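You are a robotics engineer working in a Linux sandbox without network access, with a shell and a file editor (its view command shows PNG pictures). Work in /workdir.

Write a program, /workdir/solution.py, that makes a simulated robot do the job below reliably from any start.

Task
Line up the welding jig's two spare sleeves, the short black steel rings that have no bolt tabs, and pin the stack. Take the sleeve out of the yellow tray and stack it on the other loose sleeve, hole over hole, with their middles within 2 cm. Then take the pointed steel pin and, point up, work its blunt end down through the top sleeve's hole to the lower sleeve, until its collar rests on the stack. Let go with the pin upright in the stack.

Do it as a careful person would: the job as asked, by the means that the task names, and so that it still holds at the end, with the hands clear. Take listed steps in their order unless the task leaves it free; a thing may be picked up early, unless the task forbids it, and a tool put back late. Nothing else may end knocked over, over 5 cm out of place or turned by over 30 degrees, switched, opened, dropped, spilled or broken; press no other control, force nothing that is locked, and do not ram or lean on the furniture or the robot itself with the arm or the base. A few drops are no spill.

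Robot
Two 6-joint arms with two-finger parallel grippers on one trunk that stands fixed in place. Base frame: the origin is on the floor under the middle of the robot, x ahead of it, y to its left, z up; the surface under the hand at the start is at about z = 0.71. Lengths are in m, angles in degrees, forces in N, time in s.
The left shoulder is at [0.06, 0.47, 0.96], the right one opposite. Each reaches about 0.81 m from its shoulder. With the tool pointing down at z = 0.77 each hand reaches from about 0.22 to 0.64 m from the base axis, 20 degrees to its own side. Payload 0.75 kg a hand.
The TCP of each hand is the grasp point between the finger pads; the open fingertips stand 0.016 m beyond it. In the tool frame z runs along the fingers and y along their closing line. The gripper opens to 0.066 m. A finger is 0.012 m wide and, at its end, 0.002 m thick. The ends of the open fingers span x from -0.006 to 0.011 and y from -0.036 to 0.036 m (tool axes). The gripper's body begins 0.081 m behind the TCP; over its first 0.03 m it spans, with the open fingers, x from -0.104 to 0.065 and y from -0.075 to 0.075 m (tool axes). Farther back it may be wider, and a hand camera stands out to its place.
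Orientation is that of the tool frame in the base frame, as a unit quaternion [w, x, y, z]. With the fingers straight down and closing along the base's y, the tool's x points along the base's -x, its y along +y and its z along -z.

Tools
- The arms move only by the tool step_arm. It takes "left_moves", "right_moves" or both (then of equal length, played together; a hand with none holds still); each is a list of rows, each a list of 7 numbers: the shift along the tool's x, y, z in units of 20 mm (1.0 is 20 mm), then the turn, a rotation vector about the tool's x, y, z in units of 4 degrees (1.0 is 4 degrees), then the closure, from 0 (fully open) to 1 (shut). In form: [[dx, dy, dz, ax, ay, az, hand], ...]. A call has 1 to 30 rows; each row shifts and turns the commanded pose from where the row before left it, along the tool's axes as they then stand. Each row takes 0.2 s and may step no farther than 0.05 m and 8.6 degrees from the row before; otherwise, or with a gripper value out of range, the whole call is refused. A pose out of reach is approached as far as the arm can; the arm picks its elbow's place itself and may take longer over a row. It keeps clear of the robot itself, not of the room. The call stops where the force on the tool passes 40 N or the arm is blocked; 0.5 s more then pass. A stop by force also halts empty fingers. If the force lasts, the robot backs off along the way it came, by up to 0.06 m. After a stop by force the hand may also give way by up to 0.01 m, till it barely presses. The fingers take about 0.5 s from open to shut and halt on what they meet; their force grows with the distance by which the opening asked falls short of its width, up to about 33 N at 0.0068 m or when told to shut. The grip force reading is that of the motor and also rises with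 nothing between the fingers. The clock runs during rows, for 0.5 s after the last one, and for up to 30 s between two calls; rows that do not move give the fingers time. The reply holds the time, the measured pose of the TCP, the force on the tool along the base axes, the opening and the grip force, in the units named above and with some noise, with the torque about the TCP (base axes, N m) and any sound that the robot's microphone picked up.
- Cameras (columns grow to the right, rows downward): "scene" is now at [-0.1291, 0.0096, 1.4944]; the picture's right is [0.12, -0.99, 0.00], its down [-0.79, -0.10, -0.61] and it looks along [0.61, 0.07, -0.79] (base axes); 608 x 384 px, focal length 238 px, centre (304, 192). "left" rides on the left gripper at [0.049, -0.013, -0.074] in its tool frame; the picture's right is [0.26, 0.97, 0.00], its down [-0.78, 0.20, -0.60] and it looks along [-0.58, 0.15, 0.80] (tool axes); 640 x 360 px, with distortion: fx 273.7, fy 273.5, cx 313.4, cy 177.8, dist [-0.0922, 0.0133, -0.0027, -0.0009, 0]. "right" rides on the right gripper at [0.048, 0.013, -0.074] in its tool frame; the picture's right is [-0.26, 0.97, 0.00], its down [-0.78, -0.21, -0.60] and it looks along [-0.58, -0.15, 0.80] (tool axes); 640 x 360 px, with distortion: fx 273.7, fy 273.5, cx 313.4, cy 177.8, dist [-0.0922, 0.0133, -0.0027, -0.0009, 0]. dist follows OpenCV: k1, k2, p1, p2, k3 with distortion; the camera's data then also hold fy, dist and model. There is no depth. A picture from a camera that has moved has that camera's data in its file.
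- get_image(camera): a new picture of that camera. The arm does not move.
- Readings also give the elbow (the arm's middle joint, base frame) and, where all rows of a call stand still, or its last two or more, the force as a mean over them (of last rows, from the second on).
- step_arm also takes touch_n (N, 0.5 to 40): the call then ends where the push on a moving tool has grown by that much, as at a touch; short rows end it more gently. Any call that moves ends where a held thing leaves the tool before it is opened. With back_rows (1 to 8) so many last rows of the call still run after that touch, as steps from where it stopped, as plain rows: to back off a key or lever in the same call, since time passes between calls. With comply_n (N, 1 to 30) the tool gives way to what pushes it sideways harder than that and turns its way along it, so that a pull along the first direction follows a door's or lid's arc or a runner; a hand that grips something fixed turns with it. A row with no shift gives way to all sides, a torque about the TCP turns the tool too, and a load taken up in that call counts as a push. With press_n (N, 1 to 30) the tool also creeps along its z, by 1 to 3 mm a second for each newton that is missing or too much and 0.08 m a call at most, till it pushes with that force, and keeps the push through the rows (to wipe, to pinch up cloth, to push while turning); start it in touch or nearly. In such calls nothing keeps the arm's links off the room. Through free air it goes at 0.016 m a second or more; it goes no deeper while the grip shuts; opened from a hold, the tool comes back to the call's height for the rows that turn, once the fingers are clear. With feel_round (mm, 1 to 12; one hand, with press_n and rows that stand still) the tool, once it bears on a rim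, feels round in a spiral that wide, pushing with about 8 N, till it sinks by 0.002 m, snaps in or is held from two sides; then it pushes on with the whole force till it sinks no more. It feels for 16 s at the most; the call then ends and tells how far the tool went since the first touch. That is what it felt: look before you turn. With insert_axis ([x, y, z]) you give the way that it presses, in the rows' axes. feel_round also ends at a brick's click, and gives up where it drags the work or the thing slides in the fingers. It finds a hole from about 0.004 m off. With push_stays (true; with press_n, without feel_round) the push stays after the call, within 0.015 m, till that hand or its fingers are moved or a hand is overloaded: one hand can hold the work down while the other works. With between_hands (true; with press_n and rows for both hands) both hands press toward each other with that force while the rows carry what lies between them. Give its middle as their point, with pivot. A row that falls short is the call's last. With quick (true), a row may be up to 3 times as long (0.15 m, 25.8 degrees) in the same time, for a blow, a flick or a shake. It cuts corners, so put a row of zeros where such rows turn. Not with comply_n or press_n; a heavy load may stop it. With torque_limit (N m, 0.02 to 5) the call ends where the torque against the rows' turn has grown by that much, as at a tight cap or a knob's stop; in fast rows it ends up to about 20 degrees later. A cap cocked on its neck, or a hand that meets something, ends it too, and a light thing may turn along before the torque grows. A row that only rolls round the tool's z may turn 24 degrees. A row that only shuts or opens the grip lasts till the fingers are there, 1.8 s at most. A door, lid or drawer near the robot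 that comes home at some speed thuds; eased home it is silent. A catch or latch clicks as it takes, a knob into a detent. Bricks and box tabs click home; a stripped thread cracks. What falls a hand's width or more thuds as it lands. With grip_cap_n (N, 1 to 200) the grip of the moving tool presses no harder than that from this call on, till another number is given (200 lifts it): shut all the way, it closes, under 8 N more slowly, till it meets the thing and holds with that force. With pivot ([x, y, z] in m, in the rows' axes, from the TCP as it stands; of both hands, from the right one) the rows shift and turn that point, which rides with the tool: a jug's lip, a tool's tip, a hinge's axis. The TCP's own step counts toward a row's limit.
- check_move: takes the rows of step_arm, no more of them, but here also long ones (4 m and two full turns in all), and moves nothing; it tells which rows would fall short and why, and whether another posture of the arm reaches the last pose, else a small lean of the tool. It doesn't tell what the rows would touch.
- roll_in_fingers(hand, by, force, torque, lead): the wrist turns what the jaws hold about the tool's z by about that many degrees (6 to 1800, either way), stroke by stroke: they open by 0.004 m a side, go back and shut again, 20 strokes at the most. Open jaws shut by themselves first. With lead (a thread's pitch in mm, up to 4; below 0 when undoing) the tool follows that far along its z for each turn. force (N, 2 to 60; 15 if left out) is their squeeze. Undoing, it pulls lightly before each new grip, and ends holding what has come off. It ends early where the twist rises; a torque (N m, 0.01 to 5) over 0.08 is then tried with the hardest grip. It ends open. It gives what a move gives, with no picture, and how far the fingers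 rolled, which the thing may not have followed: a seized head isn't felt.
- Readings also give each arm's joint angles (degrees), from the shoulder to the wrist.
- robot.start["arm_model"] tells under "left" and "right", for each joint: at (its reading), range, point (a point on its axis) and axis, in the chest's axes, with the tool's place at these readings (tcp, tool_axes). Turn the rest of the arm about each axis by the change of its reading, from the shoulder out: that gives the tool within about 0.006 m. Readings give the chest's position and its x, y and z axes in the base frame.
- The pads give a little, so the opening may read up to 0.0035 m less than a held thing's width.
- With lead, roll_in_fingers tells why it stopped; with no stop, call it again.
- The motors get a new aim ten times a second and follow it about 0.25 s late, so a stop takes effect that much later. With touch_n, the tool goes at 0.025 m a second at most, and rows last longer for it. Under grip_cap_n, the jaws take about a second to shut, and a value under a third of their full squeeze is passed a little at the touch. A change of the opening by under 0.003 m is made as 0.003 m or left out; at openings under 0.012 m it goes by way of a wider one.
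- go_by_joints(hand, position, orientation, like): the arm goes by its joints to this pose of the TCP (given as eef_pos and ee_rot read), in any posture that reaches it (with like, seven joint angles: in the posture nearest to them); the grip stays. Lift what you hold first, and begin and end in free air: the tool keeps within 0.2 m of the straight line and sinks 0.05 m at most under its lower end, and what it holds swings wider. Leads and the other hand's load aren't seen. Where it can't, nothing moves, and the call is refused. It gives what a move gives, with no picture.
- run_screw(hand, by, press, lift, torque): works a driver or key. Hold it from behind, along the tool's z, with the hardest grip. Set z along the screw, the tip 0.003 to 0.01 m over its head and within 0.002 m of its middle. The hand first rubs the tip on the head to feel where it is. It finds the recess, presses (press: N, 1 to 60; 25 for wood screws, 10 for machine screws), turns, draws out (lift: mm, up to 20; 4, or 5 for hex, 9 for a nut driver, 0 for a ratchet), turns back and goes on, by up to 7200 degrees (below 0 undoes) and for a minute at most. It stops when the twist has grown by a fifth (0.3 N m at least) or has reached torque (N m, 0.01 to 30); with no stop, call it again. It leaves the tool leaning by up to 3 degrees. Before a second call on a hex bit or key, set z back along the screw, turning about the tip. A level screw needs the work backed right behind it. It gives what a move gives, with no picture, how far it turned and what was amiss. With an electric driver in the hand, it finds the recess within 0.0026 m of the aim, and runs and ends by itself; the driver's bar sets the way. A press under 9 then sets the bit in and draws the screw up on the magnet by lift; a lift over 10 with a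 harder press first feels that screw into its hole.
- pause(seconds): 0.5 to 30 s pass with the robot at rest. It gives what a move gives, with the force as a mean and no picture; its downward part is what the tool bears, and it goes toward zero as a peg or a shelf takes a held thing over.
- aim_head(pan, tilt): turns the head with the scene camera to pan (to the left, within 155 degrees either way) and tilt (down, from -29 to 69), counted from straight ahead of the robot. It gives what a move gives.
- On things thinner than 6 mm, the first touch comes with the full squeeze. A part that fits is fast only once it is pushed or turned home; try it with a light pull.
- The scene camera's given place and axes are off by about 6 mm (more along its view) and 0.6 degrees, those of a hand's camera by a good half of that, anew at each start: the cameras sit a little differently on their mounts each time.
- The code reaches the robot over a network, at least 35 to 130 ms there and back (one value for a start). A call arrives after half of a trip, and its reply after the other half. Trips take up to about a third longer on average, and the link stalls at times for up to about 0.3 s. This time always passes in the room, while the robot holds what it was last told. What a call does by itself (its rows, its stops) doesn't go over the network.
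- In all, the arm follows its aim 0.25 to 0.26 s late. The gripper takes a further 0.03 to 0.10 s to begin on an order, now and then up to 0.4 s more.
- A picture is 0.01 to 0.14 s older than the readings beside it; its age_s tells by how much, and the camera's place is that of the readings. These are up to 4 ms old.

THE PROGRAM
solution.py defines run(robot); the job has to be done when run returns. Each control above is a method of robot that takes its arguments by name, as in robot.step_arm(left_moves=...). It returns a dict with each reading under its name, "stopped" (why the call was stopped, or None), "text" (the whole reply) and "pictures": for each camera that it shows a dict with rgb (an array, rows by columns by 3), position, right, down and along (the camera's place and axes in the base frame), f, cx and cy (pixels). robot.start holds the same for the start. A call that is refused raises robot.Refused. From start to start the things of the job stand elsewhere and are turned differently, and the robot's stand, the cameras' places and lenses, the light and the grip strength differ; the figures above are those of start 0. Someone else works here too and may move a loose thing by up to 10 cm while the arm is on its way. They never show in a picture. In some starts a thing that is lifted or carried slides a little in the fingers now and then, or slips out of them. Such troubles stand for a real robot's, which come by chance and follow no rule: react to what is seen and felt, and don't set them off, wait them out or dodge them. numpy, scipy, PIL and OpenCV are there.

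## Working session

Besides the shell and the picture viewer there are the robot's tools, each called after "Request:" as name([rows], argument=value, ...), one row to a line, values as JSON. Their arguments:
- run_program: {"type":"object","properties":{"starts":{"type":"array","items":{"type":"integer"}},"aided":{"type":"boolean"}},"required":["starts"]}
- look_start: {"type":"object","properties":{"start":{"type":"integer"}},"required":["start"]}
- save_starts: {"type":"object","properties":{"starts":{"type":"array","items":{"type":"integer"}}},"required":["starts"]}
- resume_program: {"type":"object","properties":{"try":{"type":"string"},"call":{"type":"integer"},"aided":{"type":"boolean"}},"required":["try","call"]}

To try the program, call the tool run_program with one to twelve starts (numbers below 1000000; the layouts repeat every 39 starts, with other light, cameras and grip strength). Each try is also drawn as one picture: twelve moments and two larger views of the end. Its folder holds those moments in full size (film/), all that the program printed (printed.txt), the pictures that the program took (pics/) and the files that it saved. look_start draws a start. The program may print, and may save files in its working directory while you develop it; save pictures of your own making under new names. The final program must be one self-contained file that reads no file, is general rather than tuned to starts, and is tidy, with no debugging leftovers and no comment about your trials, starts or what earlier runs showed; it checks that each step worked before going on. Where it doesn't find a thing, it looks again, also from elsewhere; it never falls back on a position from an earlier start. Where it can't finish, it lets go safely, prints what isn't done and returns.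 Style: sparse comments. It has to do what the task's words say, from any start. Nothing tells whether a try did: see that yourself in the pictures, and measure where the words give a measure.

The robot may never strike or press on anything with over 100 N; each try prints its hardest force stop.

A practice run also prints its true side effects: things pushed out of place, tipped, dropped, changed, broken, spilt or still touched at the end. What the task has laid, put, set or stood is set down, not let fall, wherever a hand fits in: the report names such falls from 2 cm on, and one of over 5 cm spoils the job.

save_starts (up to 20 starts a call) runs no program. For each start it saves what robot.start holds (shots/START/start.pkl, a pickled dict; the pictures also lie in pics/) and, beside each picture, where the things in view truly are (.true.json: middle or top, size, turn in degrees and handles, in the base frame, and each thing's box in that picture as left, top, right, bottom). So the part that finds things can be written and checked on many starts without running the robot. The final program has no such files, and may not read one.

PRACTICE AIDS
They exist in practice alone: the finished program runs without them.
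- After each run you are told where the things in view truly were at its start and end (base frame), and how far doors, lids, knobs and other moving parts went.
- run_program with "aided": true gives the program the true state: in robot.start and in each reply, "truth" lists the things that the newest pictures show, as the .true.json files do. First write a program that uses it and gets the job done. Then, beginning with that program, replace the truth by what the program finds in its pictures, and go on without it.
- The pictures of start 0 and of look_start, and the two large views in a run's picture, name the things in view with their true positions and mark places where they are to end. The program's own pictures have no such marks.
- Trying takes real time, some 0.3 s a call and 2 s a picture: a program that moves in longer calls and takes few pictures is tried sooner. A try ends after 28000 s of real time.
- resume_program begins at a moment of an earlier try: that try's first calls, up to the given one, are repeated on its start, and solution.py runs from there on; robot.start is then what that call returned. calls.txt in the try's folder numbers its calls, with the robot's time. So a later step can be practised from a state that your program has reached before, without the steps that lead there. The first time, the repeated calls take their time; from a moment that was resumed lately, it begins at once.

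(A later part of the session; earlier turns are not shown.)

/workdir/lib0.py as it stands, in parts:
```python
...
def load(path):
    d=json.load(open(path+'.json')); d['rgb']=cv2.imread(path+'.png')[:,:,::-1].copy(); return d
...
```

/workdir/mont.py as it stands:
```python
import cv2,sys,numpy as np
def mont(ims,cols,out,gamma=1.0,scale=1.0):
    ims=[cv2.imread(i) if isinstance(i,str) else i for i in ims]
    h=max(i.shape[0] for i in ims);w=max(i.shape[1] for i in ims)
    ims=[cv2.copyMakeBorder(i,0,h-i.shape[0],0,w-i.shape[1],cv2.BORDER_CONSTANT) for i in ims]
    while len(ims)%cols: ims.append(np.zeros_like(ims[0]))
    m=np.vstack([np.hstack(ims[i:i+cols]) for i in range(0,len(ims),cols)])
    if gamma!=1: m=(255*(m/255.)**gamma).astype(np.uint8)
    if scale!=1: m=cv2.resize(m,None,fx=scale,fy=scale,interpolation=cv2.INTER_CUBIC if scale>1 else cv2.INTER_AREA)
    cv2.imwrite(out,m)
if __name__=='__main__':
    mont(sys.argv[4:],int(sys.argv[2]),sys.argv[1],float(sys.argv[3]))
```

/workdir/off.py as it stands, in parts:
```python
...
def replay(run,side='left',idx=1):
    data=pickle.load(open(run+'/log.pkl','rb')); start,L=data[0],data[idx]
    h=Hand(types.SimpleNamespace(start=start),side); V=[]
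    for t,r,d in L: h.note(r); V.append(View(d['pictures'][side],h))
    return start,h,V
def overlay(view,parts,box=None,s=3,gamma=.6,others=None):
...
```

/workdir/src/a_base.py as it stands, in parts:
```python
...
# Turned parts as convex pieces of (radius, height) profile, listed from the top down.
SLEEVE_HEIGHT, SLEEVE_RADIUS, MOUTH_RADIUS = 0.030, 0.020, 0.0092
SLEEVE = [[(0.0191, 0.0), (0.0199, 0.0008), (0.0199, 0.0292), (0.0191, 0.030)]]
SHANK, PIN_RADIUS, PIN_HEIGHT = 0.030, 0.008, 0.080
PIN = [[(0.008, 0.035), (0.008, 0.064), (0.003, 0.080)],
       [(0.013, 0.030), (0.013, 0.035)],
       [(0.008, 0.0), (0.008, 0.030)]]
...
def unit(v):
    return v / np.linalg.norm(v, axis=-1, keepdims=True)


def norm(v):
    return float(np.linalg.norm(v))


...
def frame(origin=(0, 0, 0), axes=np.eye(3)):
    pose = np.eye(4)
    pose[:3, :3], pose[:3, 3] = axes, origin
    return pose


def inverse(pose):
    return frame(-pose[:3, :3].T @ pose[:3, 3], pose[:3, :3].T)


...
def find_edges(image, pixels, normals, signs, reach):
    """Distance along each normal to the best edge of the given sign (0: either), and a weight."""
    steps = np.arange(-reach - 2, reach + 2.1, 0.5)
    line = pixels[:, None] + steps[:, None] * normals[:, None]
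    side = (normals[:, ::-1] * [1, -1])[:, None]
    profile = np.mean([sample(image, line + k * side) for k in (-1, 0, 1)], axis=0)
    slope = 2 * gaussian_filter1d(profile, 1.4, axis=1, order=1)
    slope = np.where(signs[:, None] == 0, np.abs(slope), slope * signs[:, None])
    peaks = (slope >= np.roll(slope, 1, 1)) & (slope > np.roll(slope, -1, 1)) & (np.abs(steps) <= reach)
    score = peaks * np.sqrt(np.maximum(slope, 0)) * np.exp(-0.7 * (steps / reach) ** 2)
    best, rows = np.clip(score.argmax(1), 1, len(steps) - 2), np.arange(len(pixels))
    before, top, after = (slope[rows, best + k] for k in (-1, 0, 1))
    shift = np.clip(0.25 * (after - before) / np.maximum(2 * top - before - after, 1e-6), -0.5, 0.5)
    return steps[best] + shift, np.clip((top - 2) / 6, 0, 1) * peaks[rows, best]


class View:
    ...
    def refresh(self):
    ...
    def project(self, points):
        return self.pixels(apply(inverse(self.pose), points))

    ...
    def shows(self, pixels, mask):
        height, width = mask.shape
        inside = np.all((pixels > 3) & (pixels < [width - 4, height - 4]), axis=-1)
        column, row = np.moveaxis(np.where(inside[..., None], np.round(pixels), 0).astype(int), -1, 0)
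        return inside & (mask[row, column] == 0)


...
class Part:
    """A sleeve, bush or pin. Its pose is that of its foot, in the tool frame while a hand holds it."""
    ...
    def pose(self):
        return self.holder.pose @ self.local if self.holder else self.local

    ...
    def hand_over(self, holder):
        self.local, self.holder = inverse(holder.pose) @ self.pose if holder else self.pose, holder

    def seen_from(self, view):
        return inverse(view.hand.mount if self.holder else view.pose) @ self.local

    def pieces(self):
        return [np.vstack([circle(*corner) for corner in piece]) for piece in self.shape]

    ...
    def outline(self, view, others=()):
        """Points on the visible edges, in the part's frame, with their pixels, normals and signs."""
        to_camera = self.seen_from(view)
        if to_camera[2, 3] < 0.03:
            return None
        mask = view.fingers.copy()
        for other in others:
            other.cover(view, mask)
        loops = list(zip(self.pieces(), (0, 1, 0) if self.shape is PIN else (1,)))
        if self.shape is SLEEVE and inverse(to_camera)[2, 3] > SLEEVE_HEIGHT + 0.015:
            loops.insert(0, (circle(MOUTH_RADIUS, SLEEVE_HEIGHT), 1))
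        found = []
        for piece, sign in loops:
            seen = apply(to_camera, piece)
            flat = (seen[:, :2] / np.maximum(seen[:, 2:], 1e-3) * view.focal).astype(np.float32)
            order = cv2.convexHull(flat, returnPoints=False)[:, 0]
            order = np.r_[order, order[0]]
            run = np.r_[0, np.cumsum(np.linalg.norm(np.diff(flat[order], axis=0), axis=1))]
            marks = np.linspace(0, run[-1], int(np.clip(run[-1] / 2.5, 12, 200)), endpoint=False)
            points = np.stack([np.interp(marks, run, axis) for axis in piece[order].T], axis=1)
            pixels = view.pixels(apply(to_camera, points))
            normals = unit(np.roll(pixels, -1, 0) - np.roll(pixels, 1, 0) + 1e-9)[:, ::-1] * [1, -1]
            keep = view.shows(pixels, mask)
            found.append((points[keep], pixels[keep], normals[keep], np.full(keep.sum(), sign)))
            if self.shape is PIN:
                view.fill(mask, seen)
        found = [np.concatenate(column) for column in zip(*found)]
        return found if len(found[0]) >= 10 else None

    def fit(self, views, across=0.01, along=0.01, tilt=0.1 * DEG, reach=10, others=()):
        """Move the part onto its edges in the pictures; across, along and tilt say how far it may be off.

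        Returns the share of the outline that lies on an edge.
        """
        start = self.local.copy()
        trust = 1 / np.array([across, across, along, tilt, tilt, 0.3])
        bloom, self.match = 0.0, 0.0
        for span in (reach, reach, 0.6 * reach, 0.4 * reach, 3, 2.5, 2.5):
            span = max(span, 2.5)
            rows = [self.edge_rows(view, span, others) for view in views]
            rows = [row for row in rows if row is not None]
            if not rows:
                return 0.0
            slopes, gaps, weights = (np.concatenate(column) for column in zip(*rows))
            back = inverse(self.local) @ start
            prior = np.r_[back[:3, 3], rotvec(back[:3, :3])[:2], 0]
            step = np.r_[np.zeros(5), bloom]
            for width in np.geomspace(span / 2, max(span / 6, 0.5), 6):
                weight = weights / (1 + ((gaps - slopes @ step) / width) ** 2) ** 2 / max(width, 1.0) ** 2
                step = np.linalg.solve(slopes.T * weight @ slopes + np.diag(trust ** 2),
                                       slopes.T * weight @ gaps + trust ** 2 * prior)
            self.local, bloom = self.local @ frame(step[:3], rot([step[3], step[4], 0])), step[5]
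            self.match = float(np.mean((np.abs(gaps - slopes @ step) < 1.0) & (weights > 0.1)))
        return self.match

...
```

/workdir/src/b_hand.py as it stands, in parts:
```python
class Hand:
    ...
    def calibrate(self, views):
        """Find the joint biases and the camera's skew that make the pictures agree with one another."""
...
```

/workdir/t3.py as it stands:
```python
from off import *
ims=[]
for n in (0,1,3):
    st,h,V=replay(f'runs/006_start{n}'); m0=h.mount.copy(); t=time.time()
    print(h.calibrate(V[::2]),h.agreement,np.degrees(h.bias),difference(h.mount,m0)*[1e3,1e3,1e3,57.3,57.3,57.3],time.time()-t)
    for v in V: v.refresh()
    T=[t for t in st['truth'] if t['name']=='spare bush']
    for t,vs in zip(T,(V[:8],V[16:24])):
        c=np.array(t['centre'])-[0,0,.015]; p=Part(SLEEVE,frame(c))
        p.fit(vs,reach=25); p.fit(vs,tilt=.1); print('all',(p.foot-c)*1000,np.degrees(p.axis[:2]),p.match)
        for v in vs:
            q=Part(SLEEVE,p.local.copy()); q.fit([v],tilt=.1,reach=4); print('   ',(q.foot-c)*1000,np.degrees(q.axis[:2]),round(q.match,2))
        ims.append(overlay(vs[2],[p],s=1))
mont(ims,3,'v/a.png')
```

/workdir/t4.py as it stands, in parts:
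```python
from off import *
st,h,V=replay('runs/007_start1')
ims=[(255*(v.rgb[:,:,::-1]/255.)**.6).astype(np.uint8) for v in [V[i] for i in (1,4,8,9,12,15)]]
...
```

View /workdir/v/a.png

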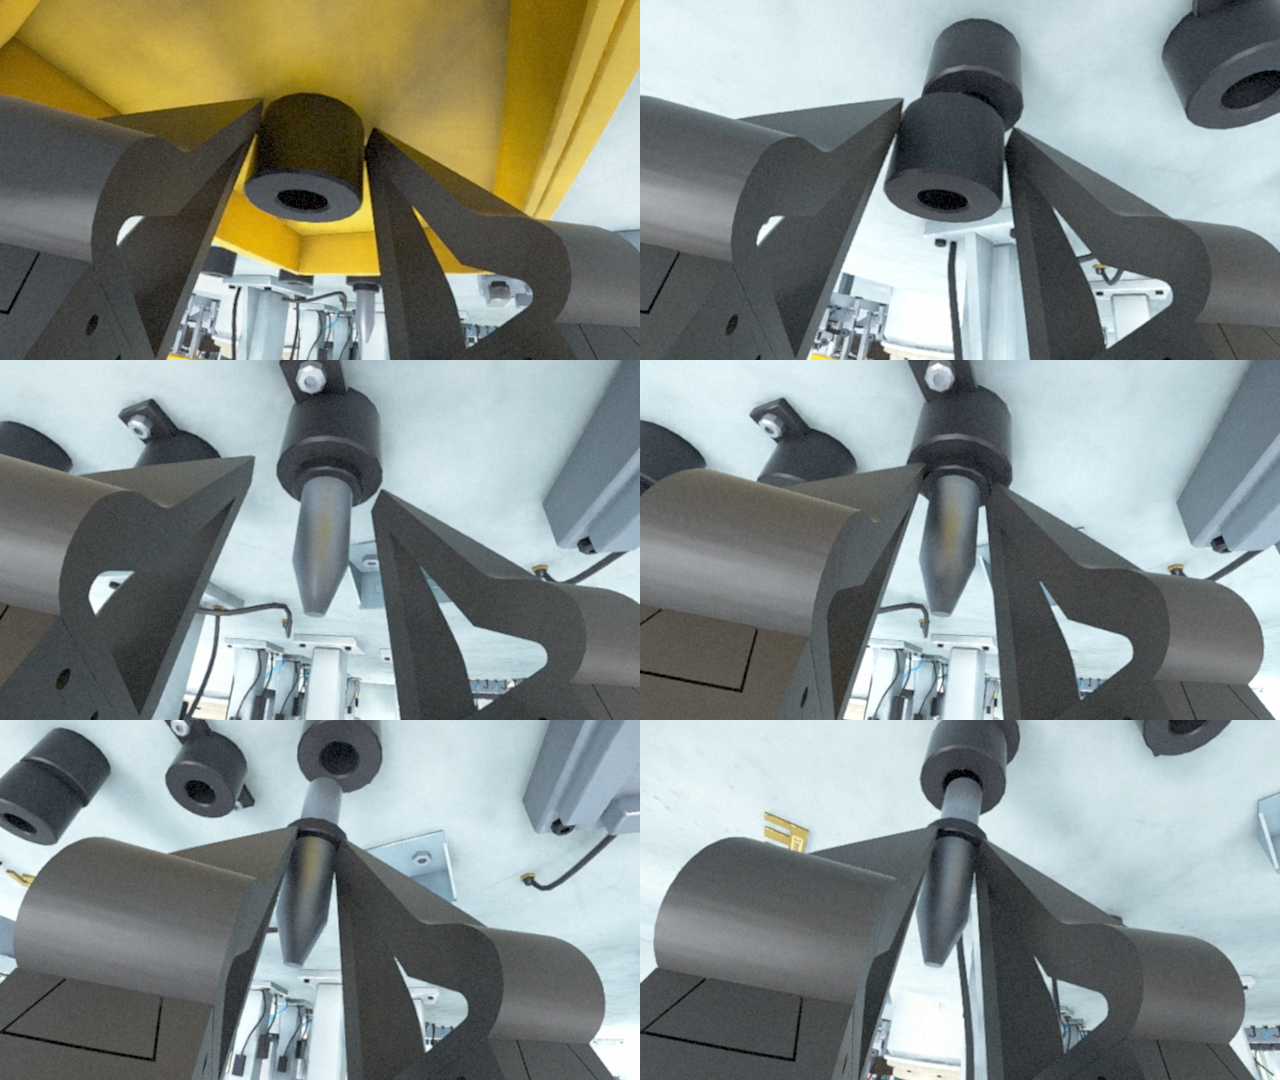

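```bash
cd /workdir; cat > t5.py <<'E'
from off import *
out={}
for n in (0,1,3):
    st,h,V=replay(f'runs/006_start{n}')
    h.calibrate(V)
    for v in V: v.refresh()
    out[n]=(h.bias,h.mount)
    T=[t for t in st['truth'] if t['name']=='spare bush']
    for t,vs in zip(T,(V[:8],V[16:24])):
        c=np.array(t['centre'])-[0,0,.015]; p=Part(SLEEVE,frame(c))
        p.fit(vs,reach=25); p.fit(vs,reach=3); print('all',(p.foot-c)*1000,p.match)
        for v in vs:
            o=p.outline(v)
            if o is None: continue
            P,px,nr,sg=o; g,w=find_edges(v.grey,px,nr,sg,2.5)
            r=np.linalg.norm(P[:,:2],axis=1); cam=inverse(p.seen_from(v))[:3,3]; near=P[:,:2]@cam[:2]>0
            cls={'side':(r>.015)&(P[:,2]>.003)&(P[:,2]<.027),'top':(r>.015)&(P[:,2]>=.027),'bot':(r>.015)&(P[:,2]<=.003),'hn':(r<.015)&near,'hf':(r<.015)&~near}
            print('  d %.3f el %2.0f'%(norm(cam),np.degrees(np.arctan2(cam[2]-.03,norm(cam[:2])))),' '.join('%s %5.2f(%2d)'%(k,np.median(g[m&(w>.3)]) if (m&(w>.3)).sum()>2 else np.nan,(m&(w>.3)).sum()) for k,m in cls.items()))
pickle.dump(out,open('v/cal.pkl','wb'))
E
python3 t5.py
```

```text
all [-7.16  2.69 -0.72] 0.577922077922078
  d 0.263 el 70 side -0.71( 8) top  0.07(37) bot -0.19(27) hn  0.32(15) hf  0.48(15)
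  d 0.211 el 67 side -0.58(11) top -0.05(46) bot  0.16(32) hn  0.57(19) hf  0.50(18)
  d 0.172 el 64 side -0.11(14) top  0.19(57) bot  0.08(38) hn  0.41(24) hf  1.02(21)
  d 0.238 el 71 side -0.53( 8) top  0.06(42) bot -0.01(28) hn  0.48(17) hf  0.43(16)
  d 0.270 el 49 side -0.47(18) top  0.50(31) bot  0.95( 8) hn -1.08(13) hf -0.38(14)
  d 0.206 el 45 side  0.41( 7) top  0.31(14) bot -0.30(14) hn -0.61( 7) hf  0.46( 7)
  d 0.160 el 40 side -2.28( 5) top  0.59(26) bot  0.62(37) hn -0.55(13) hf -0.19(18)
  d 0.222 el 56 side   nan( 0) top  0.10( 9) bot   nan( 0) hn   nan( 0) hf -0.02( 4)
all [-3.91  2.62  3.06] 0.8428417653390743
  d 0.272 el 53 side -0.39(16) top -0.27(32) bot -0.34(12) hn -0.10(14) hf -0.09(13)
  d 0.210 el 49 side -0.33(20) top -0.50(39) bot  0.19(37) hn  0.46(17) hf -0.05(16)
  d 0.167 el 45 side -0.43(26) top -0.10(49) bot -0.08(43) hn  0.14(21) hf  0.48(19)
  d 0.215 el 56 side -0.50(18) top -0.02(43) bot -0.24( 6) hn -0.06(18) hf  0.53(18)
  d 0.272 el 43 side -0.45(18) top  0.39(29) bot -0.39(27) hn -0.54(12) hf  0.03(12)
  d 0.212 el 41 side -0.44(24) top -0.43(37) bot  0.39(18) hn  0.40(16) hf -0.25(15)
  d 0.163 el 36 side -1.26(31) top -0.06(45) bot -0.11(46) hn  0.03(19) hf  0.36(19)
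  d 0.209 el 50 side -0.30( 6) top  0.28(43) bot   nan( 0) hn -0.44(17) hf  0.66(18)
all [3.45 1.35 0.67] 0.8273291925465839
  d 0.259 el 70 side -1.09( 9) top -0.26(39) bot -0.73(28) hn  0.37(16) hf  0.24(15)
  d 0.206 el 67 side -0.96( 9) top -0.60(51) bot -0.57(23) hn  0.49(20) hf -0.16(19)
  d 0.166 el 64 side -0.87(15) top -0.81(60) bot -0.60(41) hn  0.60(25) hf  0.19(22)
  d 0.232 el 71 side -0.87( 9) top -0.54(45) bot -0.48(20) hn  0.66(18) hf  0.23(17)
  d 0.270 el 51 side -0.92( 4) top  0.06(32) bot   nan( 0) hn -0.72( 7) hf -0.70(14)
  d 0.205 el 46 side -1.20(21) top -0.12(43) bot   nan( 2) hn -0.74(18) hf -1.16(17)
  d 0.159 el 42 side -1.31(32) top -0.55(51) bot -0.66(11) hn -0.28(22) hf -1.97(19)
all [4.62 0.92 1.46] 0.8669590643274854
  d 0.274 el 55 side -1.24( 5) top -0.36(34) bot   nan( 0) hn -0.06(15) hf -1.21(14)
  d 0.207 el 51 side -0.98(22) top -0.59(41) bot -0.34( 6) hn  0.03(19) hf -1.99(17)
  d 0.164 el 46 side -1.23(28) top -0.46(53) bot -0.01(16) hn  0.09(22) hf -2.22(20)
  d 0.214 el 58 side   nan( 0) top -0.74(44) bot   nan( 0) hn  0.03( 4) hf -1.69(19)
  d 0.272 el 45 side -0.74(11) top -0.25(31) bot   nan( 0) hn -0.56(14) hf -1.09(12)
  d 0.210 el 43 side -1.02(17) top -0.42(40) bot   nan( 0) hn -0.41(18) hf -1.74(16)
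  d 0.163 el 39 side -1.03(32) top -0.17(48) bot -0.73( 5) hn -0.52(21) hf -1.70(19)
  d 0.212 el 53 side   nan( 0) top  0.03(19) bot   nan( 0) hn   nan( 0) hf   nan( 0)
all [ 2.35 -0.21 -0.96] 0.8763769889840881
  d 0.265 el 69 side -0.81( 9) top -0.29(37) bot -0.19(26) hn  0.18(15) hf  0.37(15)
  d 0.213 el 66 side -0.84(12) top -0.31(46) bot -0.41(34) hn  0.11(19) hf  0.64(18)
  d 0.174 el 62 side -1.01(17) top -0.64(54) bot -0.25(40) hn  0.27(22) hf  0.53(22)
  d 0.238 el 69 side -1.00( 8) top -0.42(43) bot -0.26(31) hn  0.44(18) hf  0.47(16)
  d 0.275 el 49 side -0.58(10) top  0.28(32) bot   nan( 0) hn -0.85(14) hf  0.80(13)
  d 0.210 el 44 side -0.64(21) top -0.27(41) bot   nan( 2) hn -0.26(17) hf  0.64(17)
  d 0.166 el 40 side -0.53(31) top -0.60(49) bot -1.00(13) hn  0.07(21) hf  0.24(19)
  d 0.226 el 56 side   nan( 0) top  0.39(13) bot   nan( 0) hn   nan( 0) hf   nan( 0)
all [ 1.75 -1.37 -1.63] 0.8243589743589743
  d 0.270 el 52 side -0.47(17) top -0.47(32) bot -0.34( 6) hn  0.15(14) hf -0.11(13)
  d 0.215 el 49 side -0.68(22) top -0.43(41) bot -0.45( 3) hn  0.03(17) hf  0.31(17)
  d 0.172 el 45 side -0.77(26) top -0.50(49) bot -0.52(20) hn -0.03(21) hf  0.35(19)
  d 0.226 el 57 side   nan( 0) top -0.54(40) bot   nan( 0) hn   nan( 2) hf  0.58(18)
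  d 0.281 el 44 side -0.60(10) top -0.13(30) bot   nan( 0) hn -0.12(13) hf  0.19(12)
  d 0.218 el 41 side -0.63(19) top -0.00(37) bot   nan( 0) hn -0.38(17) hf  0.53(15)
  d 0.169 el 37 side -0.88(32) top -0.18(47) bot -0.02( 4) hn -0.40(20) hf  0.68(19)
  d 0.173 el 37 side -0.79(32) top -0.86(43) bot  0.89(16) hn  0.43(19) hf -0.19(18)
```

```bash
cd /workdir; cat > t6.py <<'E'
from off import *
cal=pickle.load(open('v/cal.pkl','rb'))
ims=[]
def crop(v,p,parts,s=6,half=45):
    u=v.project(p.at(.02)).astype(int); u=np.clip(u,half,[640-half,360-half])
    box=(u[0]-half,u[1]-half,u[0]+half,u[1]+half)
    return overlay(v,parts,box,s,gamma=.5)
for n in (0,1,3):
    st,h,V=replay(f'runs/006_start{n}'); h.bias,h.mount=cal[n]
    for v in V: v.refresh()
    t=[t for t in st['truth'] if t['name']=='spare bush'][1]; vs=V[16:24]
    c=np.array(t['centre'])-[0,0,.015]; p=Part(SLEEVE,frame(c))
    p.fit(vs,reach=25); p.fit(vs,reach=3)
    ims+=[crop(vs[2],p,[],5),crop(vs[2],p,[p],5)]
mont(ims[::2]+ims[1::2],3,'v/a.png')
E
python3 t6.py
```

```text
(no output)
```

View /workdir/v/a.png

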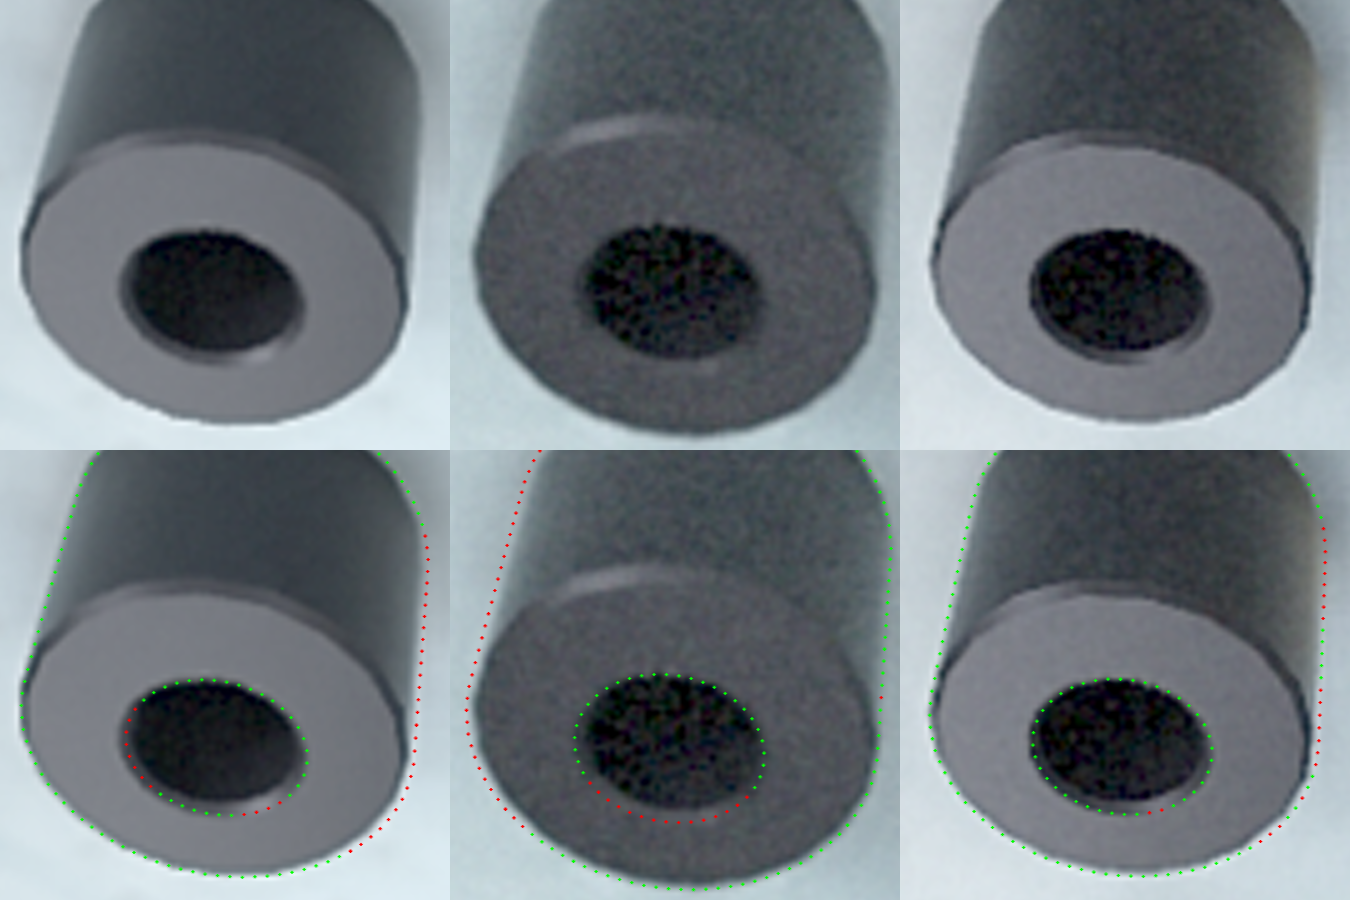

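```bash
cd /workdir; cat > t5.py <<'E'
from off import *
cal=pickle.load(open('v/cal.pkl','rb'))
for n in (0,1,3):
    st,h,V=replay(f'runs/006_start{n}'); h.bias,h.mount=cal[n]
    for v in V: v.refresh()
    T=[t for t in st['truth'] if t['name']=='spare bush']
    for t,vs in zip(T,(V[:8],V[16:24])):
        c=np.array(t['centre'])-[0,0,.015]; p=Part(SLEEVE,frame(c))
        p.fit(vs,reach=25); p.fit(vs,reach=3)
        for gam in (1,2.2):
          acc={}
          for v in vs:
            o=p.outline(v)
            if o is None: continue
            P,px,nr,sg=o; _,w=find_edges(v.grey,px,nr,sg,2.5); g,_=find_edges(((v.grey/255)**gam*2550).astype(np.float32),px,nr,sg,2.5)
            r=np.linalg.norm(P[:,:2],axis=1); cam=inverse(p.seen_from(v))[:3,3]; near=P[:,:2]@cam[:2]>0
            cls={'side':(r>.015)&(P[:,2]>.003)&(P[:,2]<.027),'top':(r>.015)&(P[:,2]>=.027),'bot':(r>.015)&(P[:,2]<=.003),'hn':(r<.015)&near,'hf':(r<.015)&~near}
            for k,m in cls.items(): acc.setdefault((k,norm(cam)>.19),[]).extend(g[m&(w>.3)])
          print(n,gam,' | '.join('%s %5.2f %5.2f'%(k,np.median(acc[k,False]),np.median(acc[k,True])) for k in cls))
E
python3 t5.py
```

```text
0 1 side -0.26 -0.48 | top  0.23  0.04 | bot  0.10 -0.00 | hn  0.41  0.43 | hf  0.69  0.45
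0 2.2 side  0.11 -0.24 | top  0.41  0.24 | bot  0.26  0.09 | hn  0.53  0.60 | hf -0.64  0.52
0 1 side -1.05 -0.46 | top -0.08 -0.10 | bot -0.09 -0.07 | hn  0.06 -0.08 | hf  0.41 -0.00
0 2.2 side -0.75 -0.12 | top  0.08  0.06 | bot  0.18  0.17 | hn  0.46  0.27 | hf  0.67  0.50
1 1 side -1.02 -1.10 | top -0.75 -0.43 | bot -0.61 -0.58 | hn  0.18  0.35 | hf -0.35 -0.26
1 2.2 side -0.72 -0.76 | top -0.40 -0.11 | bot -0.37 -0.38 | hn  0.76  0.51 | hf  0.37  0.30
1 1 side -1.04 -0.96 | top -0.40 -0.42 | bot -0.11 -0.34 | hn -0.29 -0.14 | hf -1.96 -1.51
1 2.2 side -0.66 -0.60 | top -0.02 -0.07 | bot  0.11 -0.09 | hn  0.09  0.13 | hf -1.55 -1.12
3 1 side -0.86 -0.72 | top -0.61 -0.24 | bot -0.55 -0.31 | hn  0.22 -0.01 | hf  0.37  0.59
3 2.2 side -0.50 -0.46 | top -0.52 -0.09 | bot -0.39 -0.20 | hn  0.41  0.25 | hf  0.51  0.79
3 1 side -0.77 -0.59 | top -0.47 -0.33 | bot -0.41 -0.45 | hn -0.19 -0.06 | hf  0.39  0.30
3 2.2 side -0.53 -0.42 | top -0.37 -0.20 | bot -0.16 -0.13 | hn  0.05  0.17 | hf  0.58  0.58
```

```bash
cd /workdir; python3 - <<'E'
s=open('src/a_base.py').read()
s=s.replace('''    slope = 2 * gaussian_filter1d(profile, 1.4, axis=1, order=1)
    slope = np.where(signs[:, None] == 0, np.abs(slope), slope * signs[:, None])
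    peaks = (slope >= np.roll(slope, 1, 1)) & (slope > np.roll(slope, -1, 1)) & (np.abs(steps) <= reach)
    score = peaks * np.sqrt(np.maximum(slope, 0)) * np.exp(-0.7 * (steps / reach) ** 2)
    best, rows = np.clip(score.argmax(1), 1, len(steps) - 2), np.arange(len(pixels))
    before, top, after = (slope[rows, best + k] for k in (-1, 0, 1))
    shift = np.clip(0.25 * (after - before) / np.maximum(2 * top - before - after, 1e-6), -0.5, 0.5)
    return steps[best] + shift, np.clip((top - 2) / 6, 0, 1) * peaks[rows, best]
''','''    slopes = 2 * gaussian_filter1d([profile, profile ** 2.2], 1.4, axis=2, order=1)
    strength, slope = np.where(signs[:, None] == 0, np.abs(slopes), slopes * signs[:, None])
    peaks = (slope >= np.roll(slope, 1, 1)) & (slope > np.roll(slope, -1, 1)) & (np.abs(steps) <= reach)
    score = peaks * np.sqrt(np.maximum(strength, 0)) * np.exp(-0.7 * (steps / reach) ** 2)
    best, rows = np.clip(score.argmax(1), 1, len(steps) - 2), np.arange(len(pixels))
    before, top, after = (slope[rows, best + k] for k in (-1, 0, 1))
    shift = np.clip(0.25 * (after - before) / np.maximum(2 * top - before - after, 1e-6), -0.5, 0.5)
    return steps[best] + shift, np.clip((strength[rows, best] - 2) / 6, 0, 1) * peaks[rows, best]
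''')
s=s.replace("0.030, 0.020, 0.0092","0.030, 0.020, 0.0093").replace("[[(0.0191, 0.0), (0.0199, 0.0008), (0.0199, 0.0292), (0.0191, 0.030)]]","[[(0.0189, 0.0), (0.0197, 0.001), (0.0197, 0.029), (0.0189, 0.030)]]")
s=s.replace('''        loops = list(zip(self.pieces(), (0, 1, 0) if self.shape is PIN else (1,)))
        if self.shape is SLEEVE and inverse(to_camera)[2, 3] > SLEEVE_HEIGHT + 0.015:
''','''        eye = inverse(to_camera)[:3, 3]
        loops = list(zip(self.pieces(), (0, 1, 0) if self.shape is PIN else (1,)))
        if self.shape is SLEEVE and eye[2] > SLEEVE_HEIGHT + 0.015:
''')
s=s.replace('''            keep = view.shows(pixels, mask)
''','''            keep = view.shows(pixels, mask)
            if np.ptp(piece[:, 2]) == 0:
                keep &= points @ unit(eye * [1, 1, 0]) > -0.003  # the mouth's far side shows its chamfer instead
''')
s=s.replace("trust = 1 / np.array([across, across, along, tilt, tilt, 0.3])","trust = 1 / np.array([across, across, along, tilt, tilt, 0.05])")
open('src/a_base.py','w').write(s)
E
python3 t3.py | awk 'NR%1==0' | cut -c1-110 | head -60
cat > t7.py <<'E'
from off import *
cal=pickle.load(open('v/cal.pkl','rb'))
st,h,V=replay('runs/007_start1'); h.bias,h.mount=cal[1]
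for v in V: v.refresh()
st6,h6,V6=replay('runs/006_start1'); h6.bias,h6.mount=cal[1]
for v in V6: v.refresh()
c=np.array([.53,.18,.71]); b=Part(SLEEVE,frame(c)); p=Part(PIN,frame(c))
b.fit(V6[8:16],reach=25,others=[p]); print((b.foot-c)*1e3,b.match)
b.fit([V[8]],reach=10,others=[Part(PIN,b.pose)]); print((b.foot-c)*1e3,b.match)
p=Part(PIN,b.pose.copy())
ims=[overlay(V[8],[p,b],(250,0,400,270),4),overlay(V[8],[],(250,0,400,270),4)]
v=V[12]; h.joints=V[9].joints; p.hand_over(h); print(p.fit([v],tilt=.05), p.local[:3,3]*1e3)
ims+=[overlay(v,[p],(250,0,400,270),4)]
mont(ims,3,'v/a.png')
E
python3 t7.py
```

```text
True (np.float64(0.4772373972906951), 4503) [-0.   -0.08  0.06 -1.43  3.06  0.44] [ 0.29  4.18  0.35  0.41 -0.
all [-8.64  3.41  0.99] [0.03 0.29] 0.6193939393939394
    [-8.77  3.78  3.25] [-0.36  0.34] 0.98
    [-8.92  3.78  2.24] [-0.27  0.43] 0.97
    [-8.89  3.45  1.41] [-0.18  0.55] 0.96
    [-8.76  3.67  2.93] [-0.31  0.49] 0.95
    [-8.56  5.04  1.69] [-0.18  0.09] 1.0
    [-11.73   0.97   1.34] [0.57 0.91] 1.0
    [-10.38   2.45   0.83] [0.4  0.49] 1.0
    [-12.71  -0.79   1.58] [1.21 1.46] 1.0
all [-5.34  4.    2.14] [ 0.45 -0.09] 0.8496969696969697
    [-5.54  4.07  3.37] [-0.33  0.45] 1.0
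    [-5.69  4.42  2.81] [0.03 0.3 ] 1.0
    [-5.39  3.88  2.21] [0.14 0.21] 1.0
    [-4.97  3.84  3.27] [-0.22  0.67] 1.0
    [-5.39  5.8   4.27] [-0.13  0.03] 1.0
    [-5.09  4.89  2.51] [-0.06  0.18] 1.0
    [-4.77  4.47  2.1 ] [-0.04  0.29] 1.0
    [-5.25  4.07  3.31] [0.33 0.47] 1.0
True (np.float64(0.5404165870437607), 5233) [ 0.   -0.15  0.02 -0.08 -0.54  1.46] [-3.02  0.17  2.05 -0.29 -0.
all [ 2.47  2.44 -0.42] [-0.47 -0.03] 0.9872521246458924
    [2.1  2.28 1.79] [-0.97  0.38] 1.0
    [2.33 2.57 0.38] [-0.77  0.15] 0.99
    [2.18 2.6  0.11] [-0.69  0.07] 0.97
    [2.14 2.37 1.13] [-0.93  0.43] 1.0
    [ 2.49  1.95 -0.02] [0.05 0.68] 1.0
    [ 3.24  1.75 -0.88] [-1.    0.41] 1.0
    [ 3.13  2.28 -1.02] [-0.75  0.04] 1.0
    [ 2.47  2.44 -0.42] [-0.47 -0.03] 0.0
all [ 3.97  1.93 -1.03] [-0.92  0.17] 0.9812925170068028
    [3.   2.46 0.59] [-0.9   0.25] 0.98
    [ 3.9   2.12 -0.91] [-1.07  0.31] 1.0
    [ 3.82  2.49 -0.86] [-0.68 -0.1 ] 1.0
    [2.86 2.23 0.04] [0.13 0.05] 1.0
    [ 3.84  1.58 -0.86] [-0.49  0.67] 1.0
    [ 4.06  1.58 -1.34] [-0.75  0.31] 1.0
    [ 3.97  1.85 -1.06] [-0.81  0.13] 1.0
    [ 4.1   1.75 -0.94] [-0.86  0.19] 1.0
True (np.float64(0.4925083729948881), 5673) [-0.   -0.05 -0.18  1.38 -0.67 -5.3 ] [ 3.9   0.01 -4.58  0.3  -0.
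all [ 2.07  0.28 -0.91] [-0.07 -0.31] 0.9666666666666667
    [1.72 0.9  1.29] [-0.3  -0.12] 1.0
    [1.89 0.54 0.45] [-0.4  -0.12] 0.99
    [ 2.18  0.53 -0.49] [-0.49 -0.29] 1.0
    [1.48 0.53 0.89] [-0.37 -0.13] 0.98
    [2.14 0.41 0.24] [-0.54 -0.04] 1.0
    [ 2.25  0.36 -0.97] [-0.41 -0.28] 1.0
    [ 2.19 -0.2  -1.63] [-0.62 -0.26] 1.0
    [ 2.08 -0.49 -0.82] [-0.21 -0.38] 1.0
all [ 1.41 -0.63 -1.84] [-0.42 -0.31] 0.90625
    [ 1.07 -0.37 -1.12] [-0.91  0.1 ] 1.0
    [ 1.46 -0.68 -1.7 ] [-0.72  0.06] 1.0
    [ 1.26 -0.76 -1.95] [-0.42 -0.41] 0.97
    [ 0.51 -0.42 -0.97] [ 0.66 -0.99] 1.0
    [ 0.51  0.14 -0.67] [-0.28 -0.19] 1.0
    [ 1.37 -0.61 -1.44] [-0.41  0.1 ] 1.0
    [ 2.16 -1.06 -2.33] [-0.61 -0.1 ] 1.0
    [ 1.88 -0.31 -2.34] [-0.56 -0.19] 1.0
[3.51 0.95 2.76] 0.8367346938775511
[4.01 1.06 1.81] 0.8095238095238095
0.8532110091743119 [13.12  2.06 56.2 ]
```

View /workdir/v/a.png

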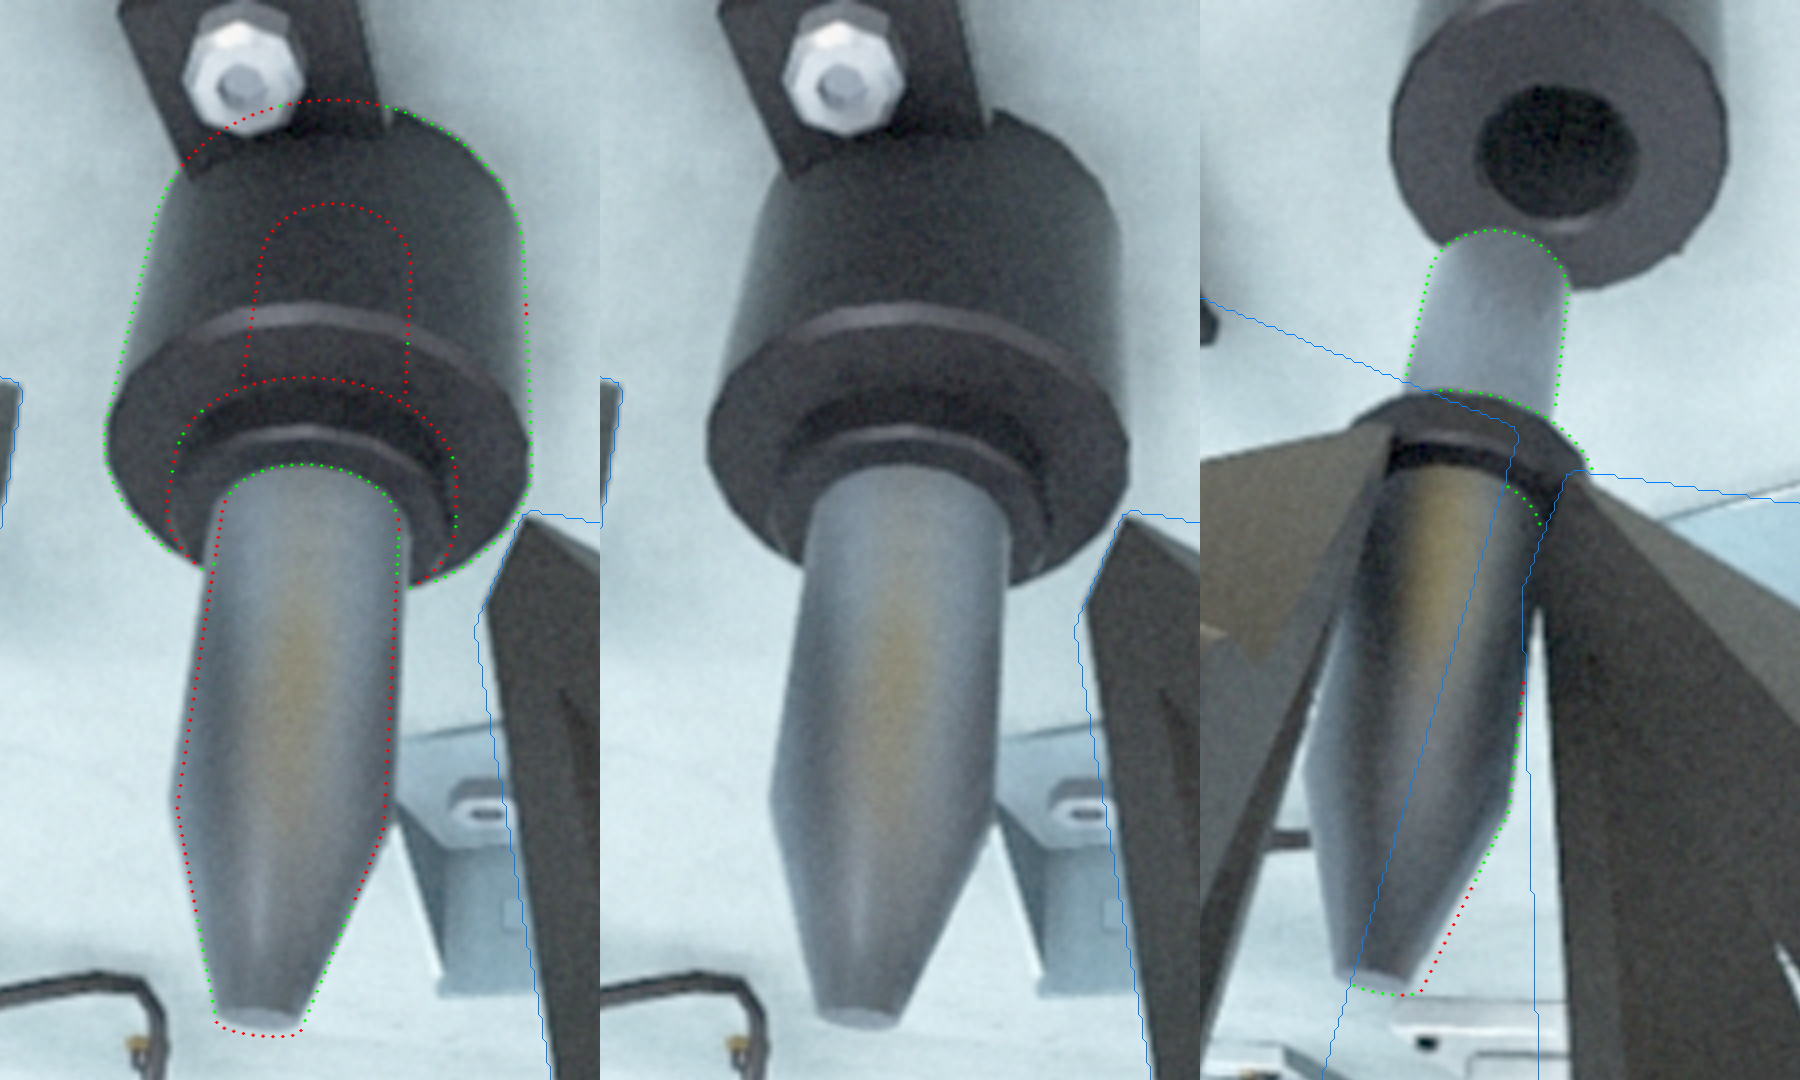

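```bash
cd /workdir; cat > t8.py <<'E'
from off import *
cal=pickle.load(open('v/cal.pkl','rb'))
st,h,V=replay('runs/007_start1'); h.bias,h.mount=cal[1]
print([round(v.gap,4) for v in V])
for v in V: v.refresh()
mont([overlay(V[i],[],(200,50,450,360),2) for i in (1,9,10,11,12,15)],3,'v/a.png')
E
python3 t8.py; grep -n "" runs/007_start1/printed.txt | cut -c1-200 | tail -32
```

```text
[0.0655, 0.0398, 0.0398, 0.0398, 0.0398, 0.0398, 0.0558, 0.0558, 0.0458, 0.0248, 0.0164, 0.0163, 0.0163, 0.0163, 0.0163, 0.0163, 0.0163]
75:[0.53 0.18 0.86] err [0.03 1.18 0.17] [ 0.05 -0.06 -0.07] [10.2, -6.0, -4.3] 0.0458 0.0 None
76:[0.53 0.18 0.8 ] err [-0.63 -0.07 -2.84] [0.1  0.42 0.24] [4.4, -3.5, 2.4] 0.0458 0.0 None
77:[0.53 0.18 0.77] err [ 0.04 -1.29 -0.21] [-0.14 -0.26 -0.14] [2.4, -0.9, 3.6] 0.0458 0.1 None
78:time: 48.5
79:left_eef_pos: [0.5267, 0.1845, 0.7592]
80:left_ee_rot: [0.2, 0.279, 0.938, -0.054]
81:left_ft_force: [-4.2, 2.3, 3.2]
82:left_mean force: [-2.99, 2.38, 3.35]
83:left_wrist_torque: [-0.08, -0.35, -0.06]
84:left_grip_width: 0.0248
85:left_finger_force: 26.6
86:left_joint angles: [31.4, 41.8, 0.0, 90.5, 0.1, 23.8, -1.9]
87:left_elbow: [0.2681, 0.3429, 1.1442]
88:right_eef_pos: [0.3486, -0.1522, 0.8641]
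89:right_ee_rot: [0.276, -0.384, 0.872, 0.124]
90:right_ft_force: [-1.3, -0.2, -0.9]
91:right_mean force: [-0.96, 0.08, -0.71]
92:right_wrist_torque: [0.12, -0.09, 0.05]
93:right_grip_width: 0.066
94:right_finger_force: 0.0
95:right_joint angles: [47.7, 9.6, 0.0, 127.2, 1.1, 8.1, -0.9]
96:right_elbow: [0.133, -0.3899, 1.2461]
97:left joints allow a turn about the tool's z of: [170.0, -170.0]
98:chest position: [0.0001, -0.0, 0.9599]
99:chest axes: [[1.0, 0.0, 0.0], [0.0, 1.0, 0.0], [0.0, 0.0, 1.0]]
100:head pan, tilt: [8.8, 42.4]
101:[0.53 0.18 0.78] err [-2.98  3.85 -6.29] [0.9  1.17 0.37] [11.6, -3.0, -9.1] 0.0164 26.3 None
102:[0.53 0.18 0.79] err [-1.73  2.36 -2.7 ] [0.4  0.56 0.16] [13.4, -5.0, -10.9] 0.0163 26.1 None
103:[0.53 0.18 0.81] err [ 0.07 -2.46  4.38] [-0.43 -0.55 -0.3 ] [-6.2, 2.6, -6.8] 0.0163 25.7 None
104:[0.53 0.18 0.85] err [-0.38  0.3  -0.27] [0.4  0.45 0.08] [-3.1, 1.6, -10.6] 0.0163 26.2 None
105:[0.5  0.01 0.86] err [ 0.73 -1.04  1.16] [ 0.03 -0.18 -0.15] [-0.8, 1.9, 2.7] 0.0163 25.3 None
106:[0.5  0.01 0.83] err [-0.71 -0.21 -2.02] [ 0.16  0.4  -0.19] [-1.6, 0.9, 0.9] 0.0163 26.4 None
```

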